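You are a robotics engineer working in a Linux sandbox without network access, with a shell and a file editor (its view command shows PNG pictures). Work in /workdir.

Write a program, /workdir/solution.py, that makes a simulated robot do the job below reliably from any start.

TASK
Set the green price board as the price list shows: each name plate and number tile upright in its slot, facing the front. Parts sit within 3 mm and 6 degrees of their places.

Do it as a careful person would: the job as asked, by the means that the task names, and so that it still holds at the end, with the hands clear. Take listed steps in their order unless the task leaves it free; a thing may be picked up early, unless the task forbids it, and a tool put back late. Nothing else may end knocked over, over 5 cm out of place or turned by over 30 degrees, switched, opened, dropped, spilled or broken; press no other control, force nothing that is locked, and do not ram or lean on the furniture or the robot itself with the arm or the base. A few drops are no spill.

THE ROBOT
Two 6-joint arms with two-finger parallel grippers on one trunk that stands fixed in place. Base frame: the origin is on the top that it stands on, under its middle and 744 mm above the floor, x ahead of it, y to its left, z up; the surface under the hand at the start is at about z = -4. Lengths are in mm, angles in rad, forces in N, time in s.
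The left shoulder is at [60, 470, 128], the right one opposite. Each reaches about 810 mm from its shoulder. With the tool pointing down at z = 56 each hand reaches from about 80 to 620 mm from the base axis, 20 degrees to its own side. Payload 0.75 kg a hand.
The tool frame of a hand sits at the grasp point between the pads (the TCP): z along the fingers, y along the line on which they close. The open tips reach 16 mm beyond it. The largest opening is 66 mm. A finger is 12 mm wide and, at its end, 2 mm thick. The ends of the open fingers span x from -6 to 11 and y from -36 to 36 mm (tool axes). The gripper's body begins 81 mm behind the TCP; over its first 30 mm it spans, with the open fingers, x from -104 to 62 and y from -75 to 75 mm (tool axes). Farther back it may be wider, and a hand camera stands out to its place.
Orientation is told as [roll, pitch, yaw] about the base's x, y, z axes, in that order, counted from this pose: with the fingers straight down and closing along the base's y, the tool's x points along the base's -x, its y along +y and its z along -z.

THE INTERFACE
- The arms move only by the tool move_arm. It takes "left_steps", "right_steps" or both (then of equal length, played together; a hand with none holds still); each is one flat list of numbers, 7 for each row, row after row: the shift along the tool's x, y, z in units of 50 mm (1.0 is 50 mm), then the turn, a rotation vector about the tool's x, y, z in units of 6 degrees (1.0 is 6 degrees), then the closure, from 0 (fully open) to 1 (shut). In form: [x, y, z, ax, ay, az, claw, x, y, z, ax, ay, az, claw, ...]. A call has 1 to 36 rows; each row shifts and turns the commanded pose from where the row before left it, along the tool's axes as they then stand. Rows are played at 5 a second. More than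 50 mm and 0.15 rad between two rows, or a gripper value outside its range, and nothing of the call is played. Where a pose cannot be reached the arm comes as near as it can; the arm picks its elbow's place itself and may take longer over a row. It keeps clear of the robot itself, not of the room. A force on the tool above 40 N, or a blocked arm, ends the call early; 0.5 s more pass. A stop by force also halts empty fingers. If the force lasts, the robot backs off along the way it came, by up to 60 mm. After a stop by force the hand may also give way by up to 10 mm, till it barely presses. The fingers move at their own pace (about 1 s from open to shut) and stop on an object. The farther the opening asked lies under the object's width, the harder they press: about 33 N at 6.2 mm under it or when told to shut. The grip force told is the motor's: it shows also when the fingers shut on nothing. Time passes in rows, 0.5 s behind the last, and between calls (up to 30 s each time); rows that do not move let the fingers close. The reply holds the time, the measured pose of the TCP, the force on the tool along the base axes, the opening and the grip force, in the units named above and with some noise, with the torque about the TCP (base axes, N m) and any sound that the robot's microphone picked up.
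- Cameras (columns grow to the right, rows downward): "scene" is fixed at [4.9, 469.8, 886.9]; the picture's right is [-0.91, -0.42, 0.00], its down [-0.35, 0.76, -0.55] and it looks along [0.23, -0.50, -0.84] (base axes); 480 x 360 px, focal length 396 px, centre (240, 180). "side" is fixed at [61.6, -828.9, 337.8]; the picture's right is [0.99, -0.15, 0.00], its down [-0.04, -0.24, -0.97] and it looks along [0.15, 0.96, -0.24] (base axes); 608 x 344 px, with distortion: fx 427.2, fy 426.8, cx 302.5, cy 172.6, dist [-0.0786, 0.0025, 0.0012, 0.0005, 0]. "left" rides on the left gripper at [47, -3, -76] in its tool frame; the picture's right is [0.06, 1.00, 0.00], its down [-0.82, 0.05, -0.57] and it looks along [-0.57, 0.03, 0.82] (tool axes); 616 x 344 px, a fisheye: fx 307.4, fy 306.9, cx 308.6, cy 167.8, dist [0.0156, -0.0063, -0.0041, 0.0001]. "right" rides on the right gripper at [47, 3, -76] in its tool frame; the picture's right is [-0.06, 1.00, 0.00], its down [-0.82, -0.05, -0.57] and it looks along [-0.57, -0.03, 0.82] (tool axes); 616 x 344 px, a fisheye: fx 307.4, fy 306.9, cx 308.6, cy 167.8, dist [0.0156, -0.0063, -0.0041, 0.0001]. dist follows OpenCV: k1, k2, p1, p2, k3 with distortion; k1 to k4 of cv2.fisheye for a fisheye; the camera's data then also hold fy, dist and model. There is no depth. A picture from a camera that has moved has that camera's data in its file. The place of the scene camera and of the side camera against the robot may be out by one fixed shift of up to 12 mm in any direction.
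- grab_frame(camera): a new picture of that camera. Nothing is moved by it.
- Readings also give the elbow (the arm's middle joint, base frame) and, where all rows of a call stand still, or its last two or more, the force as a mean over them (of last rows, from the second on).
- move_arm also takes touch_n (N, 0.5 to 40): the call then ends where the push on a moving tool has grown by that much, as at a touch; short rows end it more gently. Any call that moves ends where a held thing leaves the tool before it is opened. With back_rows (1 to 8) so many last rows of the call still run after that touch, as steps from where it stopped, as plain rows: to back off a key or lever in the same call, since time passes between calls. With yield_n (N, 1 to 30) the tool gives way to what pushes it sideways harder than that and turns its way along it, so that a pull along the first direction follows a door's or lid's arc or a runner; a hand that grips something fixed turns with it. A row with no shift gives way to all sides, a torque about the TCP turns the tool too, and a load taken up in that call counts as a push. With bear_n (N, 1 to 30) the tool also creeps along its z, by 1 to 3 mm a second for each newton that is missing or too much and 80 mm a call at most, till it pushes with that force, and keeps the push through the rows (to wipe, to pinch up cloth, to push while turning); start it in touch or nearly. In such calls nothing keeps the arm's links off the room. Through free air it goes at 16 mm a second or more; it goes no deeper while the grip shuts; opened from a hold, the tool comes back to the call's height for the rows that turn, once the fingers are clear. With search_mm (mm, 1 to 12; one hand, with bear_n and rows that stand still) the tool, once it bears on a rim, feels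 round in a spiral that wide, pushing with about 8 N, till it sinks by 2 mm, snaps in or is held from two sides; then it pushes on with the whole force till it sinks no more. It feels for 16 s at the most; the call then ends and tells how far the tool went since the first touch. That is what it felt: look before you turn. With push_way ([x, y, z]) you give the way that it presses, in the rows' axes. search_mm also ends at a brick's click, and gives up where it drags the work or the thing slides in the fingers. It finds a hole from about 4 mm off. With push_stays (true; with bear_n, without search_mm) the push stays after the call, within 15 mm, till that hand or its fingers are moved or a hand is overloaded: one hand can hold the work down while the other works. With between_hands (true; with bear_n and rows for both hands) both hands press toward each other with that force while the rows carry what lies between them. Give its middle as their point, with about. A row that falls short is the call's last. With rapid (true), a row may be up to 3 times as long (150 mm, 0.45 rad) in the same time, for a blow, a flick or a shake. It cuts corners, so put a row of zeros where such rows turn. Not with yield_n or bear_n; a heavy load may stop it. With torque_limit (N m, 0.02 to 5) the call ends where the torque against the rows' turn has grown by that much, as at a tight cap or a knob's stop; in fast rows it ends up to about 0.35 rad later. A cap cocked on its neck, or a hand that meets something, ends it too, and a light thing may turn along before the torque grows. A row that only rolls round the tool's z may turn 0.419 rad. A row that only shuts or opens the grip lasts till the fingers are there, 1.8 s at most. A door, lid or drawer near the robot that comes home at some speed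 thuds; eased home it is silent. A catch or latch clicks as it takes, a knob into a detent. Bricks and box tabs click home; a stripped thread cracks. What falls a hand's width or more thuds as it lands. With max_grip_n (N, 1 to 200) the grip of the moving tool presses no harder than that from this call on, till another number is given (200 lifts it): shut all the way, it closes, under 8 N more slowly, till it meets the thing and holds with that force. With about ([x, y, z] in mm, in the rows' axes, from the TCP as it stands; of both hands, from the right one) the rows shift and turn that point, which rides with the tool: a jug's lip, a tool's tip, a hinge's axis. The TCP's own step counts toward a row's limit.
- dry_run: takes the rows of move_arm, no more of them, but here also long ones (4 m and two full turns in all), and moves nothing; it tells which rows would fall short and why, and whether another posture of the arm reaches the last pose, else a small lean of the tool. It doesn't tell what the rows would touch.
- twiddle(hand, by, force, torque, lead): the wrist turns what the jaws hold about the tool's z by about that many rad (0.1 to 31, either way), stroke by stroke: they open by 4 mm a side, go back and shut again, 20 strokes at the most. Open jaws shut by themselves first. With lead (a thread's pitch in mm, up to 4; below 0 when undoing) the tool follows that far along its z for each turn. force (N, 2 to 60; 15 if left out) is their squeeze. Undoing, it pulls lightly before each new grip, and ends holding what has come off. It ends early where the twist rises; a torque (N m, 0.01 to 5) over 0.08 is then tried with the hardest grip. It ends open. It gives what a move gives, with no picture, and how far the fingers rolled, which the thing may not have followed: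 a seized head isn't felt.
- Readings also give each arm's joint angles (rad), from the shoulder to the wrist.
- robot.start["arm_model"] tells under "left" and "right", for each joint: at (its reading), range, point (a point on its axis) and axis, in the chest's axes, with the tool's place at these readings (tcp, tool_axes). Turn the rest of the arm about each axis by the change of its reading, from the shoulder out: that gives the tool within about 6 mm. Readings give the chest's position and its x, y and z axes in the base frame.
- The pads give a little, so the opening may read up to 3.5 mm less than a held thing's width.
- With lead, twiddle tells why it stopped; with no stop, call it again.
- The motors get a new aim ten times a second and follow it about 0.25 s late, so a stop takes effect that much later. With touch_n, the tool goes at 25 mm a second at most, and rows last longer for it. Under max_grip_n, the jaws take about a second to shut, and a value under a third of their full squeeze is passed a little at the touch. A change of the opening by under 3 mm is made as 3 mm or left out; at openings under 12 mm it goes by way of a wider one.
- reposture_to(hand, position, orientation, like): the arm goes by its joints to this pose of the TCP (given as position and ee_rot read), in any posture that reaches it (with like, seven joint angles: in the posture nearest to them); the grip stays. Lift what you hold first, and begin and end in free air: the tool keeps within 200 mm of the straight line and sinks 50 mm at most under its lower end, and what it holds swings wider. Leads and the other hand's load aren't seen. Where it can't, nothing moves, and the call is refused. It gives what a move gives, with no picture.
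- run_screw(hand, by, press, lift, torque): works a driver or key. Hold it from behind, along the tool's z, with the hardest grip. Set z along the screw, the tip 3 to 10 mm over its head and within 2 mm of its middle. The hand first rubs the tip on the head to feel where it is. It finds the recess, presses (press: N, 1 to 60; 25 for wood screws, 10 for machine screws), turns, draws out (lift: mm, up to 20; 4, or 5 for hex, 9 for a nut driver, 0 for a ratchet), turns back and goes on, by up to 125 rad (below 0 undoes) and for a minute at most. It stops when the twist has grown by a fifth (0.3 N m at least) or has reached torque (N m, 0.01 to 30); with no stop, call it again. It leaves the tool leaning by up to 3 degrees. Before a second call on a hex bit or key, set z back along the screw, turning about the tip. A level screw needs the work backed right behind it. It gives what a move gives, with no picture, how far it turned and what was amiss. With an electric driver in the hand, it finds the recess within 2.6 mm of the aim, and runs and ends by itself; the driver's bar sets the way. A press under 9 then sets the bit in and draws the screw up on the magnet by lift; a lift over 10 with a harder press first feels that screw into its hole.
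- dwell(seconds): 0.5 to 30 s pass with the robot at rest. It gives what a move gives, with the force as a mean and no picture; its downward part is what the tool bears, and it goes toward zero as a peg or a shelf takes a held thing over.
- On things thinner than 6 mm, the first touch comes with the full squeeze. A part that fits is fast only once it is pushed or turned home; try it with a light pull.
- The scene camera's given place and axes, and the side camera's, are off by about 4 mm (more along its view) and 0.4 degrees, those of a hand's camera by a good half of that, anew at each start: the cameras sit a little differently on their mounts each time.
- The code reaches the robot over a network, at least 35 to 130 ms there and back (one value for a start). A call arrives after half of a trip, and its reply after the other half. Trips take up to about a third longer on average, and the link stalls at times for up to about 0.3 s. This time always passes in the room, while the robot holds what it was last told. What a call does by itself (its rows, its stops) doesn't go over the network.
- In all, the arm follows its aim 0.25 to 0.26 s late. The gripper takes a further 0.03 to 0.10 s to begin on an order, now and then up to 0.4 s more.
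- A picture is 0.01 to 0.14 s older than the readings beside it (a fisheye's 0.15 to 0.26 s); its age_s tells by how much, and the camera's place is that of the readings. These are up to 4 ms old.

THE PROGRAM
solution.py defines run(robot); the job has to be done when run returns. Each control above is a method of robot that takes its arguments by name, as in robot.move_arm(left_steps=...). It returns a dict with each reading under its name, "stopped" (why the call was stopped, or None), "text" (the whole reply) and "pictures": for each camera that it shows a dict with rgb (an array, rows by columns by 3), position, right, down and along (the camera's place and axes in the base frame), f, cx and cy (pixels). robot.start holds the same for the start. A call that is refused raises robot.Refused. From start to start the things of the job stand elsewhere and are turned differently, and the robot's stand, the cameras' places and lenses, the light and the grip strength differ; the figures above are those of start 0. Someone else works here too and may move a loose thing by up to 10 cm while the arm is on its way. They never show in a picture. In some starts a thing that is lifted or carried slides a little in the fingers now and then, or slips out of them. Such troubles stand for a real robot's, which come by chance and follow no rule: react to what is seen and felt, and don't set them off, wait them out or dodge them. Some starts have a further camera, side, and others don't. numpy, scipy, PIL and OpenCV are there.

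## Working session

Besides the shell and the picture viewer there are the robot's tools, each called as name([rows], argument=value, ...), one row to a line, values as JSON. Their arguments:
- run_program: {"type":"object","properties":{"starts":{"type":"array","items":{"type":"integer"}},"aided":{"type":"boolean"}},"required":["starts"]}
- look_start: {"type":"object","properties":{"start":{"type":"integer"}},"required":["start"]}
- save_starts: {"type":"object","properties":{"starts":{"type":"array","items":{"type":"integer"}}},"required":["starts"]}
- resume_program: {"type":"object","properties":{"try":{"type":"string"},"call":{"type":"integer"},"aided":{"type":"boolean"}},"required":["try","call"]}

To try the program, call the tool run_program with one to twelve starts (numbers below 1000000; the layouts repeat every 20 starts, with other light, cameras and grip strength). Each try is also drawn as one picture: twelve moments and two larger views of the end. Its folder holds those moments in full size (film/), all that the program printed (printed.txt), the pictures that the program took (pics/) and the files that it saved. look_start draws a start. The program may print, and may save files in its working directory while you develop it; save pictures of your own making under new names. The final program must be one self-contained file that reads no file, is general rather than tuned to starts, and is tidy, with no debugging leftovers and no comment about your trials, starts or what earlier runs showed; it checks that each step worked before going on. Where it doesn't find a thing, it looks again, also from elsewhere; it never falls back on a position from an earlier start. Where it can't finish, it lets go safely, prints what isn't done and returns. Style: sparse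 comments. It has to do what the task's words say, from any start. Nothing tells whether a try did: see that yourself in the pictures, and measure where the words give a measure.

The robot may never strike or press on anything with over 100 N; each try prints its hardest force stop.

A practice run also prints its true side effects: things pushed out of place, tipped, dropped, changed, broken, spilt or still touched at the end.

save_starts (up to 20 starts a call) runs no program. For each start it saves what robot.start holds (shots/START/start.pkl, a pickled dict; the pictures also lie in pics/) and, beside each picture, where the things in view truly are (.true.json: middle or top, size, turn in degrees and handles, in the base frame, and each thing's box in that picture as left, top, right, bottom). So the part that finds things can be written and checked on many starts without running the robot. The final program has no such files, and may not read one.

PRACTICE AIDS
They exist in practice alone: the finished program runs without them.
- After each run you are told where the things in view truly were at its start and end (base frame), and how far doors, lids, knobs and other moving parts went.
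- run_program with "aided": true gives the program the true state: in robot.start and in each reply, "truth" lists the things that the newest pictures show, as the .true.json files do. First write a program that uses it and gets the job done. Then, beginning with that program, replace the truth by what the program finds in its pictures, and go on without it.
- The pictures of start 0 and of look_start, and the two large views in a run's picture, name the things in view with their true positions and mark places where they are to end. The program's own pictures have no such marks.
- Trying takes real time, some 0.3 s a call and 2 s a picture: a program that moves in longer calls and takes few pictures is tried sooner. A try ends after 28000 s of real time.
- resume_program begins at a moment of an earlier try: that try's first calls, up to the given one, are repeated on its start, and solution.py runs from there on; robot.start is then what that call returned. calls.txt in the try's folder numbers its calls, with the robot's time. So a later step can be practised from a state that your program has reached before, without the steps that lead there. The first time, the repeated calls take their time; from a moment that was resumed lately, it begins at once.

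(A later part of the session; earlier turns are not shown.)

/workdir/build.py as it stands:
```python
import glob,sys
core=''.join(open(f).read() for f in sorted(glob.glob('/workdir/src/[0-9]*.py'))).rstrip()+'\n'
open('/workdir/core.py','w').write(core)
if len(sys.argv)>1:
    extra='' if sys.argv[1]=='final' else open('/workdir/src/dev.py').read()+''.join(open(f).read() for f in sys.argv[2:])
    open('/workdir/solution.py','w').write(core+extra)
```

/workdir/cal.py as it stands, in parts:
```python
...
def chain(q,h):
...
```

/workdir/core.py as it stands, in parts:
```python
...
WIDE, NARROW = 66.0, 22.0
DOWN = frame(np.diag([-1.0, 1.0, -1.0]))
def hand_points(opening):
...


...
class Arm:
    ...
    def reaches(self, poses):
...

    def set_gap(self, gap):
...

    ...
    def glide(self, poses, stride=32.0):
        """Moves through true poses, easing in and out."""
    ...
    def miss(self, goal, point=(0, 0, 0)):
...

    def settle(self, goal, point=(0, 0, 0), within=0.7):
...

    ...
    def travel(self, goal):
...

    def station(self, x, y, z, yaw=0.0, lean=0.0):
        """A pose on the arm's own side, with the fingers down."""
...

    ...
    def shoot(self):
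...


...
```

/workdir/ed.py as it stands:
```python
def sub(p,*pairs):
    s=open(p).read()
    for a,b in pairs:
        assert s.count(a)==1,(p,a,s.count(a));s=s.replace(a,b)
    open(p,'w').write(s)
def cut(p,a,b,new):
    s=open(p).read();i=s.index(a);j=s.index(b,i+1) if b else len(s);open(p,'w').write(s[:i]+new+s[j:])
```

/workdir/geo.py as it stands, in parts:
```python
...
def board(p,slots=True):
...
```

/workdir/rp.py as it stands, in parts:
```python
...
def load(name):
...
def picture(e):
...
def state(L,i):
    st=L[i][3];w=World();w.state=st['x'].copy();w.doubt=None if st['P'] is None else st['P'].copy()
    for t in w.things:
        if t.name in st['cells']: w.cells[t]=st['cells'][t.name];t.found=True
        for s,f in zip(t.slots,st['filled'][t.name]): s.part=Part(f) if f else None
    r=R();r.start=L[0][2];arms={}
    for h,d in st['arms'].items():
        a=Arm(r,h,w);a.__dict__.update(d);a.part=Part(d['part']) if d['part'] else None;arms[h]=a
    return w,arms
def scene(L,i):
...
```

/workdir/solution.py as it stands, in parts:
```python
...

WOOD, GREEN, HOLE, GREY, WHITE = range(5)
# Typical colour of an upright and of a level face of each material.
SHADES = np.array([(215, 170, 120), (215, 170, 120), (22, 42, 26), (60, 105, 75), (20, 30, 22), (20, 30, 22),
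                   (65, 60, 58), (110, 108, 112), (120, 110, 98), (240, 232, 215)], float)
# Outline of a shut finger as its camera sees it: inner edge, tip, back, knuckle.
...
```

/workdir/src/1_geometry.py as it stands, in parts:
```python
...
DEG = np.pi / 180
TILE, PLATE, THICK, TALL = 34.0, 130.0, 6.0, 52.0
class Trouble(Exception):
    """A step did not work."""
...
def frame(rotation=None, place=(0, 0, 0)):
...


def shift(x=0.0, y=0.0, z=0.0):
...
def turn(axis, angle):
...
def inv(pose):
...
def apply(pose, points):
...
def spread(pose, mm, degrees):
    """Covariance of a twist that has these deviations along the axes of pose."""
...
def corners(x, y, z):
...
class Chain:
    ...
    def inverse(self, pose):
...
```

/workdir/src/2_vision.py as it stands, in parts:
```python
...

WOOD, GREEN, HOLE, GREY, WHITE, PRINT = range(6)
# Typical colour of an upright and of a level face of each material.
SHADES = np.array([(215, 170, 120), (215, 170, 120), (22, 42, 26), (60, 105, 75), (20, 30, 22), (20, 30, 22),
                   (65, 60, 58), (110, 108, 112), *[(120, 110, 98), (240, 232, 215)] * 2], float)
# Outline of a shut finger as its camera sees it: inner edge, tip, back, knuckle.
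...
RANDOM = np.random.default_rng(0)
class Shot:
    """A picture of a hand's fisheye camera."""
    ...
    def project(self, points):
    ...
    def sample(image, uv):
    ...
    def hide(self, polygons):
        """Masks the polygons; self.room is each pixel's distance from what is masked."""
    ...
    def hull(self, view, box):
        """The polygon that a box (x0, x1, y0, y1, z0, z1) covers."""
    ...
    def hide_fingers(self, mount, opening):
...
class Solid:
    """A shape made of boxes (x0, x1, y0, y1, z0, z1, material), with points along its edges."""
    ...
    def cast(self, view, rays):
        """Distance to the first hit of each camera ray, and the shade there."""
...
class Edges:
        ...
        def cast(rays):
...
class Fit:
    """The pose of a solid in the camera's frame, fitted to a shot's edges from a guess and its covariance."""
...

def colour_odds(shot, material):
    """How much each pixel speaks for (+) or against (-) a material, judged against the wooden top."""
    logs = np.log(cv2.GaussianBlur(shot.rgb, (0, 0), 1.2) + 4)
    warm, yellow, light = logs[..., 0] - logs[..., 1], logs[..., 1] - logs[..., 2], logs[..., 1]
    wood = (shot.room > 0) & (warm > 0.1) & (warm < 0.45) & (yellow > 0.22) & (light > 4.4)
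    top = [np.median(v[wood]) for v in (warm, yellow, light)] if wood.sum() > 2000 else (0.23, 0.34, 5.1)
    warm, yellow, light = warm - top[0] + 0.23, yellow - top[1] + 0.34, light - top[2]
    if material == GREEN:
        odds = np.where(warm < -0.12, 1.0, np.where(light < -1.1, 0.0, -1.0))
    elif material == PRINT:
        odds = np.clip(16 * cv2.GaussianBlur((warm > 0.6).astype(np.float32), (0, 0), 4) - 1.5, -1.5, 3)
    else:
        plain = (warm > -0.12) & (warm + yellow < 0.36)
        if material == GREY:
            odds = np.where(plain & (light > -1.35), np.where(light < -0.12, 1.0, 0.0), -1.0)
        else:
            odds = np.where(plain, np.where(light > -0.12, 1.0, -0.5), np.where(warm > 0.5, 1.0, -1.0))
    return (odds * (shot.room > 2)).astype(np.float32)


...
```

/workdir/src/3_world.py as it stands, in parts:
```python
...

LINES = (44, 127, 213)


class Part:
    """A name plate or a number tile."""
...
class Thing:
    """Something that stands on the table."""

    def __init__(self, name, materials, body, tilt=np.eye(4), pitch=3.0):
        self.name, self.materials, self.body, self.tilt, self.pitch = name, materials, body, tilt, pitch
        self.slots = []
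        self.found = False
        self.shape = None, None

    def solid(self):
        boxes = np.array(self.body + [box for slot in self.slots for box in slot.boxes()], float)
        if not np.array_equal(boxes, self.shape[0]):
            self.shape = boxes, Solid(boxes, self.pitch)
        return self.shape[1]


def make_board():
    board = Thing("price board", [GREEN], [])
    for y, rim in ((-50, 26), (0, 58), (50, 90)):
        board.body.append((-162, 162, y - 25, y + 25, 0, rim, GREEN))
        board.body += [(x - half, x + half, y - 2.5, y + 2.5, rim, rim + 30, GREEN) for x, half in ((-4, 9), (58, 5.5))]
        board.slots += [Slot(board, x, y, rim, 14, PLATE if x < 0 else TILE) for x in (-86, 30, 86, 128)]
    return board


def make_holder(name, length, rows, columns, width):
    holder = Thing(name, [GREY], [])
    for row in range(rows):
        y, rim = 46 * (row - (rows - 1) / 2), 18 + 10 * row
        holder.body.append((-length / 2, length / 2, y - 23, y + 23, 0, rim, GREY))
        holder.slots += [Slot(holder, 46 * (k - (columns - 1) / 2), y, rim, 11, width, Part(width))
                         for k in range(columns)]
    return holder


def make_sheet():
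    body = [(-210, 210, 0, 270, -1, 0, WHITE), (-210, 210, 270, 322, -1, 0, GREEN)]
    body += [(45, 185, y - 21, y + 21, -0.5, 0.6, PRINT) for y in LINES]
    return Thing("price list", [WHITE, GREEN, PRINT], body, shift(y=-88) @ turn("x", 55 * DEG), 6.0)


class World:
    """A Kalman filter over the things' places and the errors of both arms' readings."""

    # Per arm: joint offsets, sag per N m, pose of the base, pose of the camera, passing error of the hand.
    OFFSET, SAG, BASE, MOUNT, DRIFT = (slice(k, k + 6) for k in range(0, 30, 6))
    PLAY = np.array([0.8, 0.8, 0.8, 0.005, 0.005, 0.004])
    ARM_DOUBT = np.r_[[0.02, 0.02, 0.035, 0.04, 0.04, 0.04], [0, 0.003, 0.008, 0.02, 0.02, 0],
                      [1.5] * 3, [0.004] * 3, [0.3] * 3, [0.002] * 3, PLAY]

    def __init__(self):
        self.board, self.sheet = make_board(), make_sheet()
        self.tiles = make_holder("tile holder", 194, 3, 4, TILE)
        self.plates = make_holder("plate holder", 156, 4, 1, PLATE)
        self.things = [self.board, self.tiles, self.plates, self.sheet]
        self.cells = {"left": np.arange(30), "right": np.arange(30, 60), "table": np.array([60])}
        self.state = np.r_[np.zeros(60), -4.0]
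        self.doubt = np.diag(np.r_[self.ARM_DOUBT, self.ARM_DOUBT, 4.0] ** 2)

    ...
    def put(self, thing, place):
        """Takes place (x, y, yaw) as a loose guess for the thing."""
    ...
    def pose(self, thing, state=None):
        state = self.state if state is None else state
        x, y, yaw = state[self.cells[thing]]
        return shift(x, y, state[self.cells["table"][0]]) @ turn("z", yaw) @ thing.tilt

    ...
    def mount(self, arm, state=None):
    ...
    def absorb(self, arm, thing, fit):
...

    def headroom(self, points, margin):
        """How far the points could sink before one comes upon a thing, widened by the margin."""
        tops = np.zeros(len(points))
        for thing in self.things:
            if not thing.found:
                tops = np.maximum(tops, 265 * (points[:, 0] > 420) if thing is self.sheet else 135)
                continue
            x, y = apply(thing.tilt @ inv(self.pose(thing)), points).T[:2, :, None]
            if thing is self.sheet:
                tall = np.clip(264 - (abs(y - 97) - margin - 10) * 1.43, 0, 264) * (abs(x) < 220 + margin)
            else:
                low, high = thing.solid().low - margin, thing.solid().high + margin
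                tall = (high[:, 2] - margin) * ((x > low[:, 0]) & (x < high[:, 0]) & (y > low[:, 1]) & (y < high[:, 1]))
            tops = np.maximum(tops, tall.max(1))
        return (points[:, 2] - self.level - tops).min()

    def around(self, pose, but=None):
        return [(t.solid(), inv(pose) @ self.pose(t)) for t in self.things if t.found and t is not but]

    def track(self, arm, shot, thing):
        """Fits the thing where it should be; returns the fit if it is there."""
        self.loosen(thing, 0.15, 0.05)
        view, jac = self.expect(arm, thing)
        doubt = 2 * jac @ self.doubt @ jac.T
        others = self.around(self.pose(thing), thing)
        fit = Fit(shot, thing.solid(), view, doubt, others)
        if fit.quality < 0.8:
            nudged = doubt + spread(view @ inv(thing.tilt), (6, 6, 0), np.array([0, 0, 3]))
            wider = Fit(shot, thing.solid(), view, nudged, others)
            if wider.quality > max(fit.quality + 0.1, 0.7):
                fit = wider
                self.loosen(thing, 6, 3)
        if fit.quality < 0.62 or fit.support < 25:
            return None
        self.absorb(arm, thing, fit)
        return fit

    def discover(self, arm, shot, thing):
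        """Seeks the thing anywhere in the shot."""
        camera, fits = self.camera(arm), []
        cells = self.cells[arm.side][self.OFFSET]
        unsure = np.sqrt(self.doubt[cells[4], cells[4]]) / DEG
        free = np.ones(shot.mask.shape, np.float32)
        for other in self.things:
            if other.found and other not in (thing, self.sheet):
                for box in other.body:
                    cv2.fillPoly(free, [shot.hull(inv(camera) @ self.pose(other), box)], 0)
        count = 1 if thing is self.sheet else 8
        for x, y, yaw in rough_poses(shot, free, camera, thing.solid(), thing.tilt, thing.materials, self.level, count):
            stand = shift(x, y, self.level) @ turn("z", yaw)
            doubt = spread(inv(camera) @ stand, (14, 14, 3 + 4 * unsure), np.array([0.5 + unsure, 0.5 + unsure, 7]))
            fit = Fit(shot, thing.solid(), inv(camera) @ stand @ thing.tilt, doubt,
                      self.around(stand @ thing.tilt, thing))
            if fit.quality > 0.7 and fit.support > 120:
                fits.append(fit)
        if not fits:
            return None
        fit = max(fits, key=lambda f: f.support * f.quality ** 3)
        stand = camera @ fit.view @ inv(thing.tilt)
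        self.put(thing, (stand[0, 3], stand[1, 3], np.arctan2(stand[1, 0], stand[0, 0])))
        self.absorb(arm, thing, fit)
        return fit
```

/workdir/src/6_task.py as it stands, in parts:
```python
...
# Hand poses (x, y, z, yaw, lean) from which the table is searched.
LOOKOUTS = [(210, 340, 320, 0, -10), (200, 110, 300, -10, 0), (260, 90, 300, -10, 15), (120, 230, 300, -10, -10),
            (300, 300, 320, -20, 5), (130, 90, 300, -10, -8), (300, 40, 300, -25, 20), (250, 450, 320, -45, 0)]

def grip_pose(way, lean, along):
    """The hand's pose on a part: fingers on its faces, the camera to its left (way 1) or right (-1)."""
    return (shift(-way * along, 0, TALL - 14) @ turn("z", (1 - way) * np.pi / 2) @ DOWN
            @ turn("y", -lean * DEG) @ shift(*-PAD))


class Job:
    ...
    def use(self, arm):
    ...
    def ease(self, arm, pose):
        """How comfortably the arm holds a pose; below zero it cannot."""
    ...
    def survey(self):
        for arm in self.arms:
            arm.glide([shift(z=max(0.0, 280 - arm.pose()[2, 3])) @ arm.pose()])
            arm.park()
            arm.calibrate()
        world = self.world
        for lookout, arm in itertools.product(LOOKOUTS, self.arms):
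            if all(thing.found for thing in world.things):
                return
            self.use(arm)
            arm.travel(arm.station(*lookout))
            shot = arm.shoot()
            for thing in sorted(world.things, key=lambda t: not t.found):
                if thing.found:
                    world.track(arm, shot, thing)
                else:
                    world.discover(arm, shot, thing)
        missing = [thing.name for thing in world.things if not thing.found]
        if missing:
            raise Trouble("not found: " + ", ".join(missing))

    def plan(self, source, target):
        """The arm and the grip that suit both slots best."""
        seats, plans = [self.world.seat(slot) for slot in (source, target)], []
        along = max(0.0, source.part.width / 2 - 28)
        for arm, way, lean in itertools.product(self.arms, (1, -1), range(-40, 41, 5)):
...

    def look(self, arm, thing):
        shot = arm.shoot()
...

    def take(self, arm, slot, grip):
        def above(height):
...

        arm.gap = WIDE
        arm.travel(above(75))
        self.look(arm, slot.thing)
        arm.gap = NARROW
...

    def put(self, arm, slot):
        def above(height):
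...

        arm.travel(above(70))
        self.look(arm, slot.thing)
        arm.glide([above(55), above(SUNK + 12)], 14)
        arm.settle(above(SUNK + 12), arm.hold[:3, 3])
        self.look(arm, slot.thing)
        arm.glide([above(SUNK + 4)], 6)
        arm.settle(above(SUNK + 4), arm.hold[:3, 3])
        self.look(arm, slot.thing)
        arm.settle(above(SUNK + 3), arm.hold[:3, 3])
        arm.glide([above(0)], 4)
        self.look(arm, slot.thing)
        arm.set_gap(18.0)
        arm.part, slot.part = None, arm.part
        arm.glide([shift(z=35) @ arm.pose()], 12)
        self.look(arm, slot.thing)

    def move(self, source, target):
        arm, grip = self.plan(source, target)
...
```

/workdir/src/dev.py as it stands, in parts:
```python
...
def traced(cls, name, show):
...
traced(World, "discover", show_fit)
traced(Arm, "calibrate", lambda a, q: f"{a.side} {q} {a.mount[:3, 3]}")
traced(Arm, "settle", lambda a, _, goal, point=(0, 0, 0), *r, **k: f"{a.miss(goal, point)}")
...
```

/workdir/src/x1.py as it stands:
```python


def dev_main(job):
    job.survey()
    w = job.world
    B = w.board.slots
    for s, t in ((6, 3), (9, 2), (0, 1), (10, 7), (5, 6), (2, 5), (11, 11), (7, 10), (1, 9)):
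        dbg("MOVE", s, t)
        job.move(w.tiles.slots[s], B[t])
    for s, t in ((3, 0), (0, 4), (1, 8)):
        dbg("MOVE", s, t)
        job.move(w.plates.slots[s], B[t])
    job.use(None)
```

View /workdir/v/m.png

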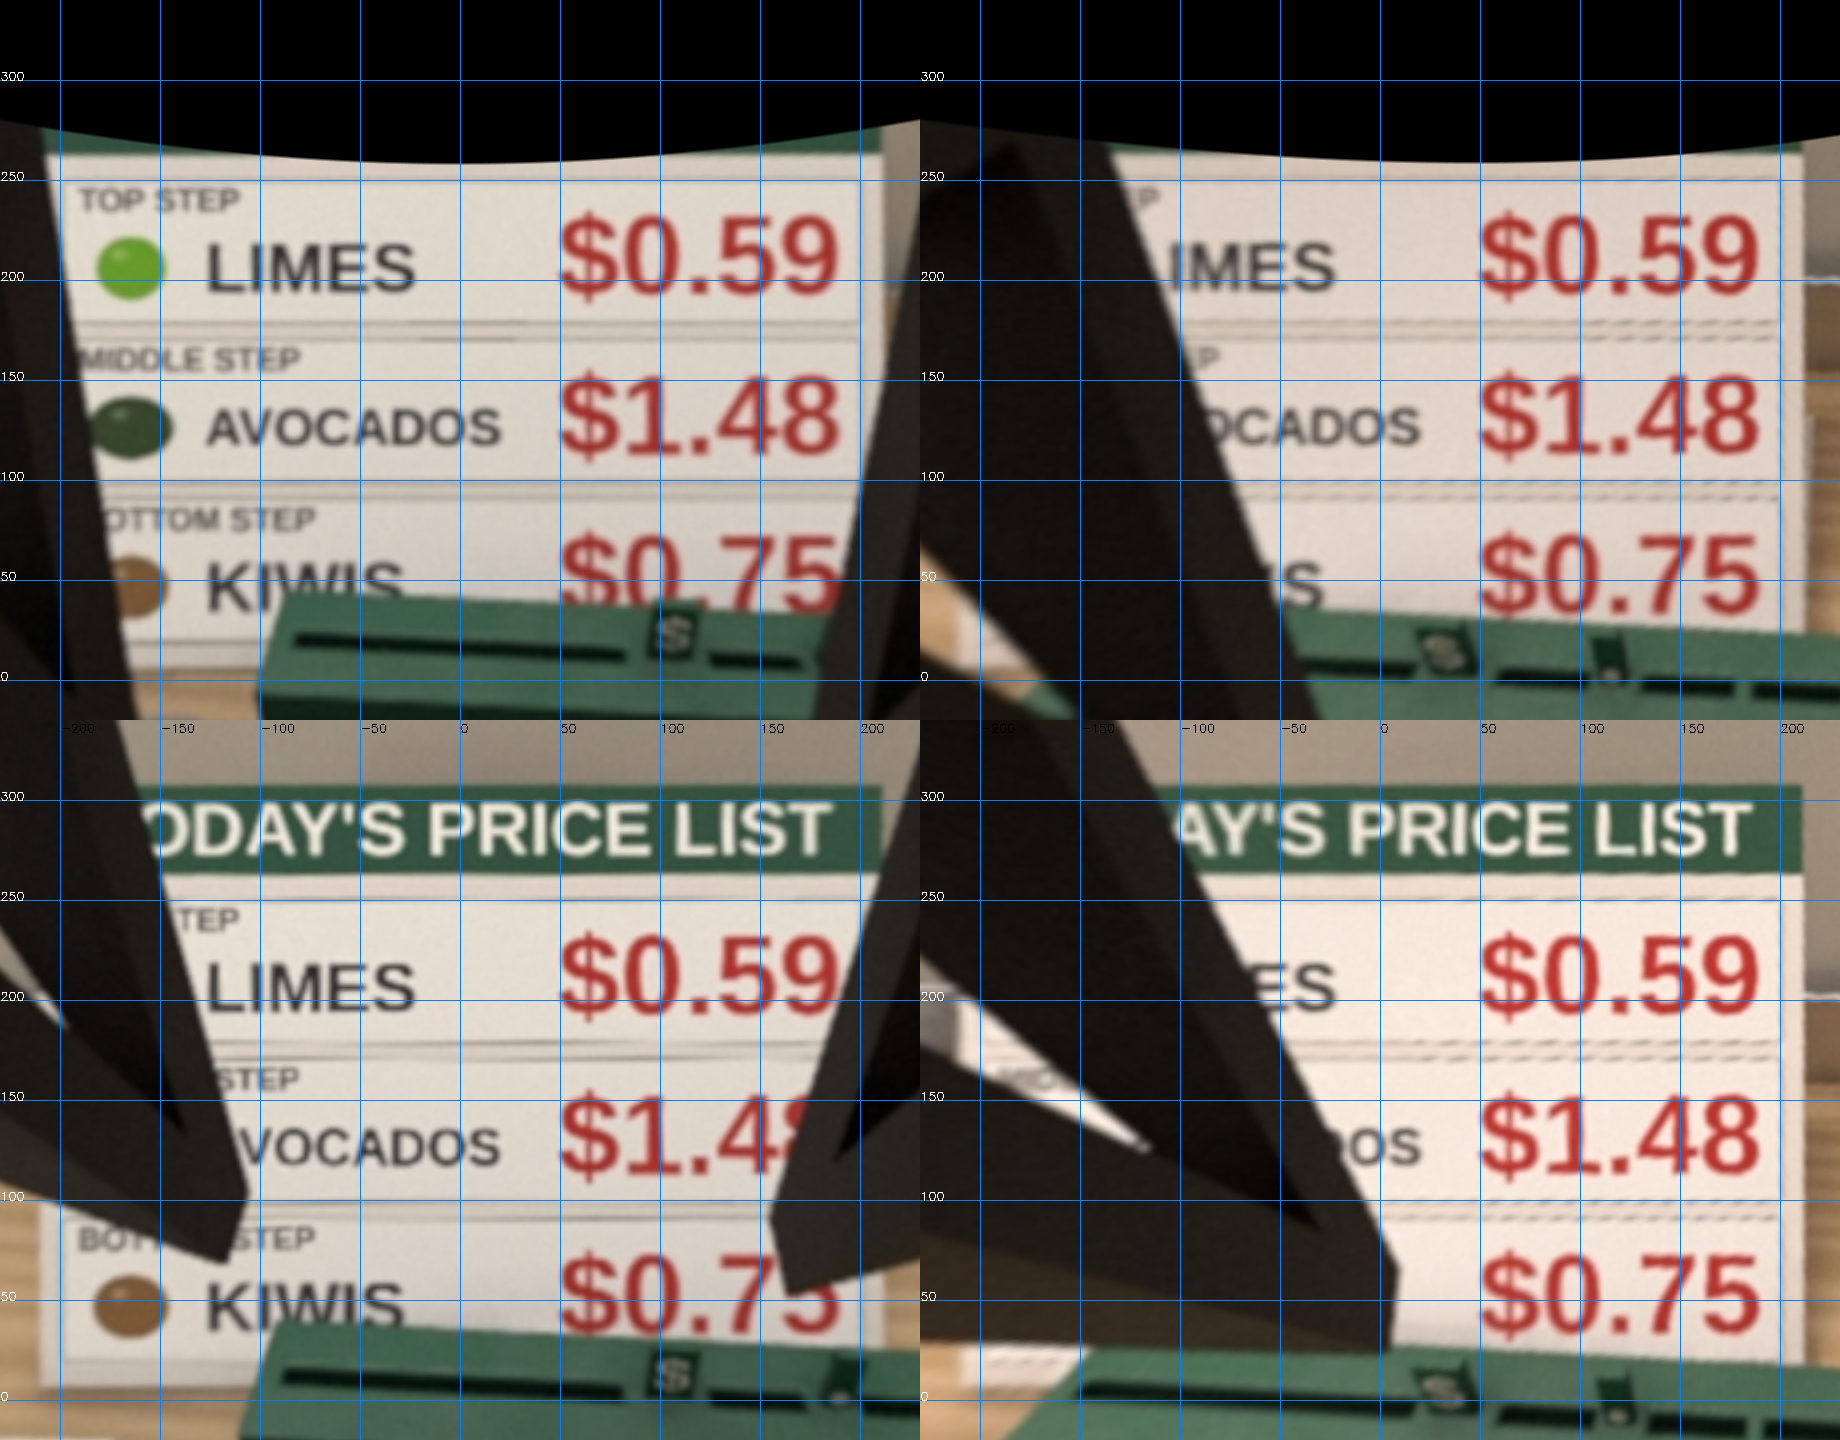

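```bash
cd /workdir
python3 - <<'E'
from ed import *
p='src/2_vision.py'
sub(p,("WOOD, GREEN, HOLE, GREY, WHITE, PRINT = range(6)","WOOD, GREEN, HOLE, GREY, WHITE = range(5)"),
("*[(120, 110, 98), (240, 232, 215)] * 2], float)","(120, 110, 98), (240, 232, 215)], float)"))
cut(p,"def colour_odds",None,'''def tints(shot):
    """Log red to green, log green to blue and log brightness, with the wooden top as the standard."""
    logs = np.log(cv2.GaussianBlur(shot.rgb, (0, 0), 1.2) + 4)
    warm, yellow, light = logs[..., 0] - logs[..., 1], logs[..., 1] - logs[..., 2], logs[..., 1]
    wood = (shot.room > 0) & (warm > 0.1) & (warm < 0.45) & (yellow > 0.22) & (light > 4.4)
    top = [np.median(v[wood]) for v in (warm, yellow, light)] if wood.sum() > 2000 else (0.23, 0.34, 5.1)
    return warm - top[0] + 0.23, yellow - top[1] + 0.34, light - top[2]


def stands(places, level):
    """Rotations (to multiply row vectors with) and origins of places (x, y, yaw) on the table."""
    turns = Rotation.from_euler("z", places[:, 2:]).as_matrix().transpose(0, 2, 1)
    return turns, np.c_[places[:, :2], np.full(len(places), level)][:, None]


def climb(score, tries, count, strides):
    """The best places (x, y, yaw), well apart, by a random search about the tries."""
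    for stride in (*strides, 0.0):
        best = []
        for place in tries[np.argsort(-score(tries))]:
            if all(np.hypot(*(place - other)[:2]) > 45 or np.cos(place[2] - other[2]) < 0.85 for other in best):
                best.append(place)
                if len(best) == count:
                    break
        tries = np.repeat(best, 100, axis=0)
        tries = np.vstack([best, tries + RANDOM.normal(size=tries.shape) * [16, 16, 0.16] * stride])
    return best


def ground(shot, camera, uv, height):
    """Where the pixels' rays come down to the height, and whether that is over the table."""
    rays = shot.rays(uv) @ camera[:3, :3].T
    spots = camera[:2, 3] + rays[:, :2] * ((height - camera[2, 3]) / np.minimum(rays[:, 2], -1e-3))[:, None]
    return spots, (spots[:, 0] > 0) & (spots[:, 0] < 850) & (abs(spots[:, 1]) < 580)


def rough_places(shot, free, camera, solid, level):
    """Places on the table at which the solid covers free pixels of its own colour."""
    warm, yellow, light = tints(shot)
    material = solid.material[0]
    if material == GREEN:
        odds = np.where(warm < -0.12, 1.0, np.where(light < -1.1, 0.0, -1.0))
    else:
        odds = np.where((warm > -0.12) & (warm + yellow < 0.36) & (light > -1.35), light < -0.12, -1.0)
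    odds = (odds * free).astype(np.float32)
    uv = np.argwhere(cv2.blur(odds, (9, 9)) > 0.5)[:, ::-1]
    spots, on_table = ground(shot, camera, uv, level + solid.high[:, 2].max() / 2)
    spots = spots[on_table]
    if len(spots) < 300:
        return []
    size = solid.high - solid.low
    faces = [(box, axis, end) for box in range(len(size)) for axis in range(3) for end in (0, 1)]
    areas = np.array([np.prod(size[box]) / size[box, axis] * (axis < 2 or end) * (solid.material[box] == material)
                      for box, axis, end in faces])
    box, axis, end = np.array(faces)[RANDOM.choice(len(faces), 300, p=areas / areas.sum())].T
    share = RANDOM.random((len(box), 3))
    share[np.arange(len(box)), axis] = end
    points, normals = solid.low[box] + share * size[box], np.eye(3)[axis] * (2 * end - 1)[:, None]
    probe = (points + 0.5 * normals)[:, None]
    outer = ~((probe > solid.low) & (probe < solid.high)).all(2).any(1)

    def cover(tries):
        turns, origins = stands(tries, level)
        sight = points[outer] @ turns + origins - camera[:3, 3]
        area = np.maximum(0, -(sight * (normals[outer] @ turns)).sum(2)) / np.linalg.norm(sight, axis=2) ** 3
        return (area * shot.sample(odds, shot.project(sight @ camera[:3, :3]))).sum(1)

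    tries = np.c_[spots[RANDOM.integers(len(spots), size=2500)] + RANDOM.normal(0, 30, (2500, 2)),
                  RANDOM.uniform(-np.pi, np.pi, 2500)]
    return climb(cover, tries, 8, (1.0, 0.6, 0.3))


# The price list: its sheet on the easel, its lines from the bottom up, and the middles of "$" and the digits.
SHEET = shift(y=-100) @ turn("x", -30 * DEG)
LINES, FIGURES = (52.7, 132.5, 212.3), (65, 96, 144, 175)


def find_sheet(shot, free, camera, level):
    """The place of the price list, known by its red prices under a green heading."""
    warm = tints(shot)[0]
    tint = (np.clip((warm - 0.3) / 0.5, 0, 1) - np.clip(-(warm + 0.03) / 0.25, 0, 1)) * free
    tint = cv2.GaussianBlur(tint.astype(np.float32), (0, 0), 2)
    figures = corners(FIGURES, [0], LINES)
    points = np.vstack([corners(np.arange(30, 208, 7), [0], np.arange(18, 250, 8)),
                        corners(np.arange(-200, 201, 25), [0], np.arange(250, 325, 7))])
    points += RANDOM.uniform(-3, 3, points.shape) * [1, 0, 1]
    inside = (abs(points[:, None] - figures) < [13.5, 1, 19.5]).all(2)
    pattern = 0.6 * inside.any(1) - 0.6 * (abs(points[:, 2] - 285) < 22)

    def seen(tries):
        turns, origins = stands(tries, level)
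        return shot.sample(tint, shot.project(apply(inv(camera), apply(SHEET, points) @ turns + origins)))

    uv = np.argwhere(tint > 0.3)[:, ::-1]
    if len(uv) < 200:
        return None
    guess = apply(SHEET, figures)[RANDOM.integers(len(figures), size=3000)]
    spots, on_table = ground(shot, camera, uv[RANDOM.integers(len(uv), size=3000)], level + guess[:, 2])
    if on_table.sum() < 100:
        return None
    yaws = np.arctan2(*(spots - camera[:2, 3]).T[::-1]) - np.pi / 2 + RANDOM.uniform(-1, 1, 3000)
    tries = np.c_[spots - Rotation.from_euler("z", yaws[:, None]).apply(guess)[:, :2], yaws][on_table]
    place = climb(lambda t: -((seen(t) - pattern) ** 2).sum(1), tries, 4, (0.8, 0.5, 0.3, 0.2, 0.1, 0.05))[0]
    found = seen(place[None])[0]
    if (found @ inside > 0.2 * inside.sum(0)).sum() >= 10 and abs(found[pattern == 0]).mean() < 0.1:
        return place
    return None


''')
p='src/3_world.py'
sub(p,('''name, materials, body, tilt=np.eye(4), pitch=3.0):
        self.name, self.materials, self.body, self.tilt, self.pitch = name, materials, body, tilt, pitch
        self.slots = []''','''name):
        self.name, self.body, self.slots = name, [], []'''),
("Solid(boxes, self.pitch)","Solid(boxes)"),('"price board", [GREEN], [])','"price board")'),("Thing(name, [GREY], [])","Thing(name)"),
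("LINES = (44, 127, 213)\n\n\n",""),
("        self.board, self.sheet = make_board(), make_sheet()\n","        self.board, self.sheet = make_board(), Thing(\"price list\")\n        self.paper = Solid([(-210, 210, -307, -6, -1, 0, WHITE)], 50)\n"),
("[self.board, self.tiles, self.plates, self.sheet]","[self.board, self.tiles, self.plates]"),
(''' @ turn("z", yaw) @ thing.tilt''',''' @ turn("z", yaw)'''),("spread(view @ inv(thing.tilt),","spread(view,"))
cut(p,"def make_sheet","class World","")
cut(p,"    def headroom","    def track",'''    def headroom(self, points, margin):
        """How far the points could sink before one comes upon a thing, widened by the margin."""
        if self.sheet.found:
            x, y = apply(inv(self.pose(self.sheet)), points).T[:2]
            tops = np.clip(1.73 * (y + 105 + margin), 0, 266) * (abs(x) < 215 + margin) * (y < 100 + margin)
        else:
            tops = 266.0 * (points[:, 0] > 440)
        for thing in self.things:
            if not thing.found:
                tops = np.maximum(tops, 130)
                continue
            low, high = thing.solid().low, thing.solid().high
            spots = apply(inv(self.pose(thing)), points)[:, None, :2]
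            over = ((spots > low[:, :2] - margin) & (spots < high[:, :2] + margin)).all(2)
            tops = np.maximum(tops, (over * high[:, 2]).max(1))
        return (points[:, 2] - self.level - tops).min()

    def around(self, pose, but=None):
        """The other solids, with their poses as seen from pose."""
        others = [(t.solid(), inv(pose) @ self.pose(t)) for t in self.things if t.found and t is not but]
        if self.sheet.found:
            others.append((self.paper, inv(pose) @ self.pose(self.sheet) @ SHEET @ turn("x", -np.pi / 2)))
        return others

''')
cut(p,"    def discover",None,'''    def free(self, arm, shot, but):
        """The pixels that show neither the fingers nor another known thing."""
        free = (shot.room > 2).astype(np.float32)
        for thing in self.things:
            if thing.found and thing is not but:
                for box in np.dstack([thing.solid().low, thing.solid().high]).reshape(-1, 6):
                    cv2.fillPoly(free, [shot.hull(inv(self.camera(arm)) @ self.pose(thing), box)], 0)
        return free

    def discover(self, arm, shot, thing):
        """Seeks the thing anywhere in the shot."""
        camera, fits = self.camera(arm), []
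        cells = self.cells[arm.side][self.OFFSET]
        unsure = np.sqrt(self.doubt[cells[4], cells[4]]) / DEG
        for x, y, yaw in rough_places(shot, self.free(arm, shot, thing), camera, thing.solid(), self.level):
            stand = shift(x, y, self.level) @ turn("z", yaw)
            doubt = spread(inv(camera) @ stand, (14, 14, 3 + 4 * unsure), np.array([0.5 + unsure, 0.5 + unsure, 7]))
            fit = Fit(shot, thing.solid(), inv(camera) @ stand, doubt, self.around(stand, thing))
            if fit.quality > 0.72 and fit.support > 120:
                fits.append(fit)
        if not fits:
            return None
        fit = max(fits, key=lambda f: f.support * f.quality ** 3)
        stand = camera @ fit.view
        self.put(thing, (stand[0, 3], stand[1, 3], np.arctan2(stand[1, 0], stand[0, 0])))
        self.absorb(arm, thing, fit)
        return fit

    def discover_sheet(self, arm, shot):
        place = find_sheet(shot, self.free(arm, shot, None), self.camera(arm), self.level)
        if place is not None:
            self.put(self.sheet, place)
        return place is not None


''')
E
python3 build.py; python3 - <<'E'
from rp import *
import time
L=load('007_start0');ims=[]
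for i in (14,17,20,23,26,29):
    w,a,sh=scene(L,i)
    for t in w.things:
        (w.track if t.found else w.discover)(a,sh,t)
    t0=time.time()
    print([w.state[w.cells[w.sheet]]*[1,1,1/DEG] if w.discover_sheet(a,sh) else None for k in range(3)],time.time()-t0)
E
sed -i 's/    for t in w.things:\n        if t.name in st/X/' rp.py; python3 - <<'E'
from ed import *
sub('rp.py',("    for t in w.things:\n        if t.name in st","    for t in w.things+[w.sheet]:\n        if t.name in st"),("st['filled'][t.name]","st['filled'].get(t.name,[])"))
E
```

```text
[None, None, None] 0.031585693359375
[None, None, None] 0.039380550384521484
[array([523.79,  76.67, -94.83]), array([523.02,  75.84, -94.83]), array([524.58,  76.19, -95.61])] 1.1702163219451904
[array([524.07,  76.46, -95.31]), array([524.73,  76.4 , -95.75]), array([522.66,  77.63, -95.06])] 1.0960350036621094
[array([525.93,  74.53, -96.39]), array([525.19,  77.06, -96.42]), array([524.86,  77.26, -96.21])] 1.003526210784912
[array([522.87,  79.57, -94.66]), array([527.69,  76.21, -97.17]), array([524.04,  78.01, -95.41])] 0.9282548427581787
```

```bash
cd /workdir && cat > src/5_reading.py <<'E'
# ---------------------------------------------------------------- reading

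class Face:
    """A printed area (x0, x1, z0, z1) at a pose on a thing, with the clearest picture of it so far."""

    def __init__(self, thing, pose, box, margin, needed):
        self.thing, self.pose, self.box, self.margin, self.needed = thing, pose, box, margin, needed
        self.probes = apply(pose, corners(np.linspace(*box[:2], 6), [-1], np.linspace(*box[2:], 3)))
        self.image, self.clarity = None, 0.0

    def capture(self, shot, view):
        x0, x1, z0, z1 = self.box + self.margin * np.array([-1, 1, -1, 1])
        x, z = np.meshgrid(np.arange(x0, x1, 0.5), np.arange(z1, z0, -0.5))
        self.image = shot.sample(shot.rgb, shot.project(apply(view @ self.pose, np.dstack([x, 0 * x, z]))))


def slot_face(slot):
    half = slot.width / 2 - 4
    return Face(slot.thing, slot.seat @ shift(y=-THICK / 2), (-half, half, 17, 48), 4, 0.6)


def list_faces(sheet):
    """The list's names and digits, in the order of the board's slots."""
    boxes = [(-186, 22, -22, 9)] + [(x - 14, x + 14, -20, 20) for x in FIGURES[1:]]
    return [Face(sheet, SHEET @ shift(z=line), box, 10, 0.45) for line in LINES for box in boxes]


class Reader:
    """Works out how well faces of one thing show from a place, and where they would show best."""

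    def __init__(self, world, faces):
        self.world, self.faces, self.thing = world, faces, faces[0].thing
        self.probes = np.array([face.probes for face in faces])

    def done(self):
        return all(face.clarity >= 1 for face in self.faces)

    def clarity(self, eye):
        """Each face's resolution from the eye (in the thing's frame) against what it needs; 0 if hidden."""
        sight = self.probes - eye
        hidden = np.zeros(len(self.faces), bool)
        for solid, pose in self.world.around(self.world.pose(self.thing)):
            hidden |= (solid.cast(shift(*-eye) @ pose, sight.reshape(-1, 3))[0] < 1).reshape(len(hidden), -1).any(1)
        scale = 307 * (sight.mean(1) @ self.faces[0].pose[:3, 1]) / (sight.mean(1) ** 2).sum(1)
        return np.maximum(scale, 0) * ~hidden / [face.needed for face in self.faces]

    def framed(self, shot, view, border):
        return shot.sample(shot.room, shot.project(apply(view, self.probes))).min(1) > border

    def offer(self, shot, view):
        for face, clarity in zip(self.faces, self.clarity(inv(view)[:3, 3]) * self.framed(shot, view, 4)):
            if clarity > face.clarity:
                face.clarity = clarity
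                face.capture(shot, view)

    def vantages(self, arms):
        """Pairs of arm and hand pose, the most telling first."""
        wanted = np.array([face.clarity < 1 for face in self.faces])
        stand, middle, found = self.world.pose(self.thing), self.probes[wanted].mean((0, 1)), []
        hands = [turn("z", yaw * DEG) @ turn("y", -lean * DEG) @ DOWN
                 for yaw in range(-180, 180, 20) for lean in (-24, -12, 0, 12, 24)]
        for side, up, far in itertools.product((0, -20, 20, -40, 40), (25, 38, 50, 60), (170, 230, 310, 400)):
            eye = middle + apply(turn("z", side * DEG) @ turn("x", -up * DEG), (0, -far, 0))
            clarity = self.clarity(eye)
            worth = wanted * (clarity > 1.08) * (2 + np.minimum(clarity, 1.7))
            for hand in hands if worth.any() else ():
                camera = frame((hand @ arms[0].mount)[:3, :3], apply(stand, eye))
                gain = worth @ self.framed(arms[0].blank, inv(camera) @ stand, 13)
                for arm in arms if gain else ():
                    pose = camera @ inv(arm.mount)
                    found.append((gain * (1 - 0.01 * abs(arm.chain.inverse(pose) - arm.q).sum()), arm, pose))
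        return [entry[1:] for entry in sorted(found, key=lambda entry: -entry[0])]


E
python3 - <<'E'
from ed import *
p='src/6_task.py'
cut(p,"LOOKOUTS =","def grip_pose",'''LOOKOUTS = [[(200, 340, 320, 0, -10), (210, 90, 300, -10, 5)],
            [(120, 230, 300, -10, -10), (130, 90, 300, -10, -8), (270, 90, 300, -10, 20)],
            [(250, 450, 320, -45, 0), (300, 300, 320, -20, 5), (300, 150, 320, 10, 15), (300, 40, 300, -30, 20)]]


''')
cut(p,"        world = self.world\n        for lookout","    def plan",'''        for lookouts, arm in itertools.product(LOOKOUTS, self.arms):
            if lookouts is LOOKOUTS[0] or self.missing():
                self.use(arm)
                for lookout in lookouts:
                    arm.travel(arm.station(*lookout))
                    self.scan(arm)
        if self.missing():
            raise Trouble("not found: " + ", ".join(self.missing()))

    def missing(self):
        return [thing.name for thing in (*self.world.things, self.world.sheet) if not thing.found]

    def scan(self, arm):
        world, shot = self.world, arm.shoot()
        for thing in sorted(world.things, key=lambda t: not t.found):
            if thing.found:
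                world.track(arm, shot, thing)
            else:
                world.discover(arm, shot, thing)
        if world.board.found:
            world.discover_sheet(arm, shot)

    def read(self, faces):
        """Takes pictures until each of the faces has been seen clearly."""
        world, reader = self.world, Reader(self.world, faces)
        for _ in range(5):
            views = (view for view in reader.vantages(self.arms) if self.ease(*view) > 0.1
                     and world.headroom(apply(view[1], hand_points(WIDE)), 25) > 25)
            arm, pose = next(((arm, pose) for arm, pose in itertools.islice(views, 20) if arm.reaches([pose])), (0, 0))
            if not arm:
                break
            self.use(arm)
            arm.gap = WIDE
            arm.travel(pose)
            shot = arm.shoot()
            fits = {thing: world.track(arm, shot, thing) for thing in world.things}
            if reader.thing is world.sheet:
                world.discover_sheet(arm, shot)
            if fits.get(reader.thing, True):
                reader.offer(shot, inv(world.camera(arm)) @ world.pose(reader.thing))
            if reader.done():
                return faces
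        raise Trouble(f"cannot read the {reader.thing.name}")

''')
cut(p,"    def look","    def take",'''    def look(self, arm, thing, must=False):
        shot = arm.shoot()
        if arm.part:
            shot.hide([shot.hull(inv(self.world.mount(arm)) @ arm.hold, arm.part.box + [-2, 2, -1, 1, 0, 0, 0])])
        fit = self.world.track(arm, shot, thing)
        if must and not fit:
            raise Trouble(f"the {thing.name} is not where it was")
        return fit

''')
sub(p,("above(75))\n        self.look(arm, slot.thing)","above(75))\n        self.look(arm, slot.thing, True)"))
cut(p,"        arm.travel(above(70))","    def move",'''        arm.travel(above(70))
        self.look(arm, slot.thing, True)
        arm.glide([above(58), above(slot.depth + 8)], 14)
        arm.settle(above(slot.depth + 8), arm.hold[:3, 3], 1.5)
        self.look(arm, slot.thing)
        arm.settle(above(slot.depth + 3), arm.hold[:3, 3])
        arm.glide([above(slot.depth - 6)], 4)
        self.look(arm, slot.thing)
        if arm.miss(above(slot.depth - 6))[2] > -2.5:
            arm.glide([above(0)], 4)
        arm.set_gap(18.0)
        arm.part, slot.part = None, arm.part
        self.look(arm, slot.thing)
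        arm.glide([shift(z=35) @ arm.pose()], 12)
        self.look(arm, slot.thing)

''')
sub('src/x1.py',("    B = w.board.slots\n","""    B = w.board.slots
    F = [job.read(f) for f in (list_faces(w.sheet), [slot_face(s) for s in w.plates.slots], [slot_face(s) for s in w.tiles.slots])]
    pickle.dump([[(f.image, f.clarity) for f in g] for g in F], open("faces.pkl", "wb"))
"""),("    job.use(None)\n","""    F.append(job.read([slot_face(s) for s in B]))
    pickle.dump([[(f.image, f.clarity) for f in g] for g in F], open("faces.pkl", "wb"))
    job.use(None)
"""),("(6, 3), (9, 2), (0, 1), (10, 7), (5, 6), (2, 5), (11, 11), (7, 10), (1, 9)","(0, 1), (9, 2), (6, 3), (2, 5), (5, 6), (10, 7), (1, 9), (7, 10), (11, 11)"))
sub('src/dev.py',('traced(Arm, "calibrate"','traced(World, "discover_sheet", lambda w, ok, *a: ok and f"{w.state[w.cells[w.sheet]] * [1, 1, 1 / DEG]}")\ntraced(Arm, "calibrate"'),("[-900:]","[-420:]"))
E
python3 build.py dev src/x1.py; python3 - <<'E'
from rp import *
import time
L=load('007_start0');w,arms=state(L,32);A=list(arms.values())
for a in A: a.blank=Shot(picture(L[6 if a.side=='left' else 12]));a.blank.hide_fingers(a.mount,66)
j=Job.__new__(Job);j.world=w;j.arms=A
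for f in (list_faces(w.sheet), [slot_face(s) for s in w.plates.slots], [slot_face(s) for s in w.tiles.slots]):
    t0=time.time();r=Reader(w,f);V=r.vantages(A)
    k,(a,p)=next((k,v) for k,v in enumerate(V) if j.ease(*v)>.1 and w.headroom(apply(v[1],hand_points(66)),25)>25)
    view=inv(p@a.mount)@w.pose(r.thing)
    print(len(V),k,a.side,p[:3,3],a.chain.inverse(p),r.clarity(inv(view)[:3,3])*r.framed(a.blank,view,4),time.time()-t0)
E
```

```text
Traceback (most recent call last):
  File "<stdin>", line 8, in <module>
StopIteration
```

```bash
cd /workdir && python3 - <<'E'
from ed import *
sub('src/3_world.py',("(-210, 210, -307, -6, -1, 0, WHITE)","(-210, 210, 0, 1, 6, 307, WHITE)"),(' @ SHEET @ turn("x", -np.pi / 2)',' @ SHEET'))
E
python3 build.py dev src/x1.py; python3 - <<'E'
from rp import *
import time
L=load('007_start0');w,arms=state(L,32);A=list(arms.values())
for a in A: a.blank=Shot(picture(L[6 if a.side=='left' else 12]));a.blank.hide_fingers(a.mount,66)
j=Job.__new__(Job);j.world=w;j.arms=A
for f in (list_faces(w.sheet), [slot_face(s) for s in w.plates.slots], [slot_face(s) for s in w.tiles.slots]):
    t0=time.time();r=Reader(w,f);V=r.vantages(A)
    k,(a,p)=next((k,v) for k,v in enumerate(V) if j.ease(*v)>.1 and w.headroom(apply(v[1],hand_points(66)),25)>25)
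    view=inv(p@a.mount)@w.pose(r.thing)
    print(len(V),k,a.side,p[:3,3],a.chain.inverse(p),r.clarity(inv(view)[:3,3])*r.framed(a.blank,view,4),time.time()-t0)
E
```

```text
6124 12 left [374.34  30.87 204.03] [ 0.99  0.36  1.21 -0.13  1.17  0.32] [0.   2.24 1.96 1.76 0.   2.73 2.33 2.05 0.   2.7  2.3  2.03] 0.6561312675476074
612 0 left [102.21 318.1  167.44] [ 1.3  -0.67  2.35  0.    1.46  1.3 ] [1.23 1.3  1.29 0.  ] 0.2654554843902588
4136 0 right [ 134.02 -295.79  110.88] [ 1.17 -0.5   2.44  0.    1.19  1.04] [1.14 1.39 1.59 0.   1.32 1.55 1.72 1.77 1.36 1.55 1.69 1.73] 0.48278331756591797
```

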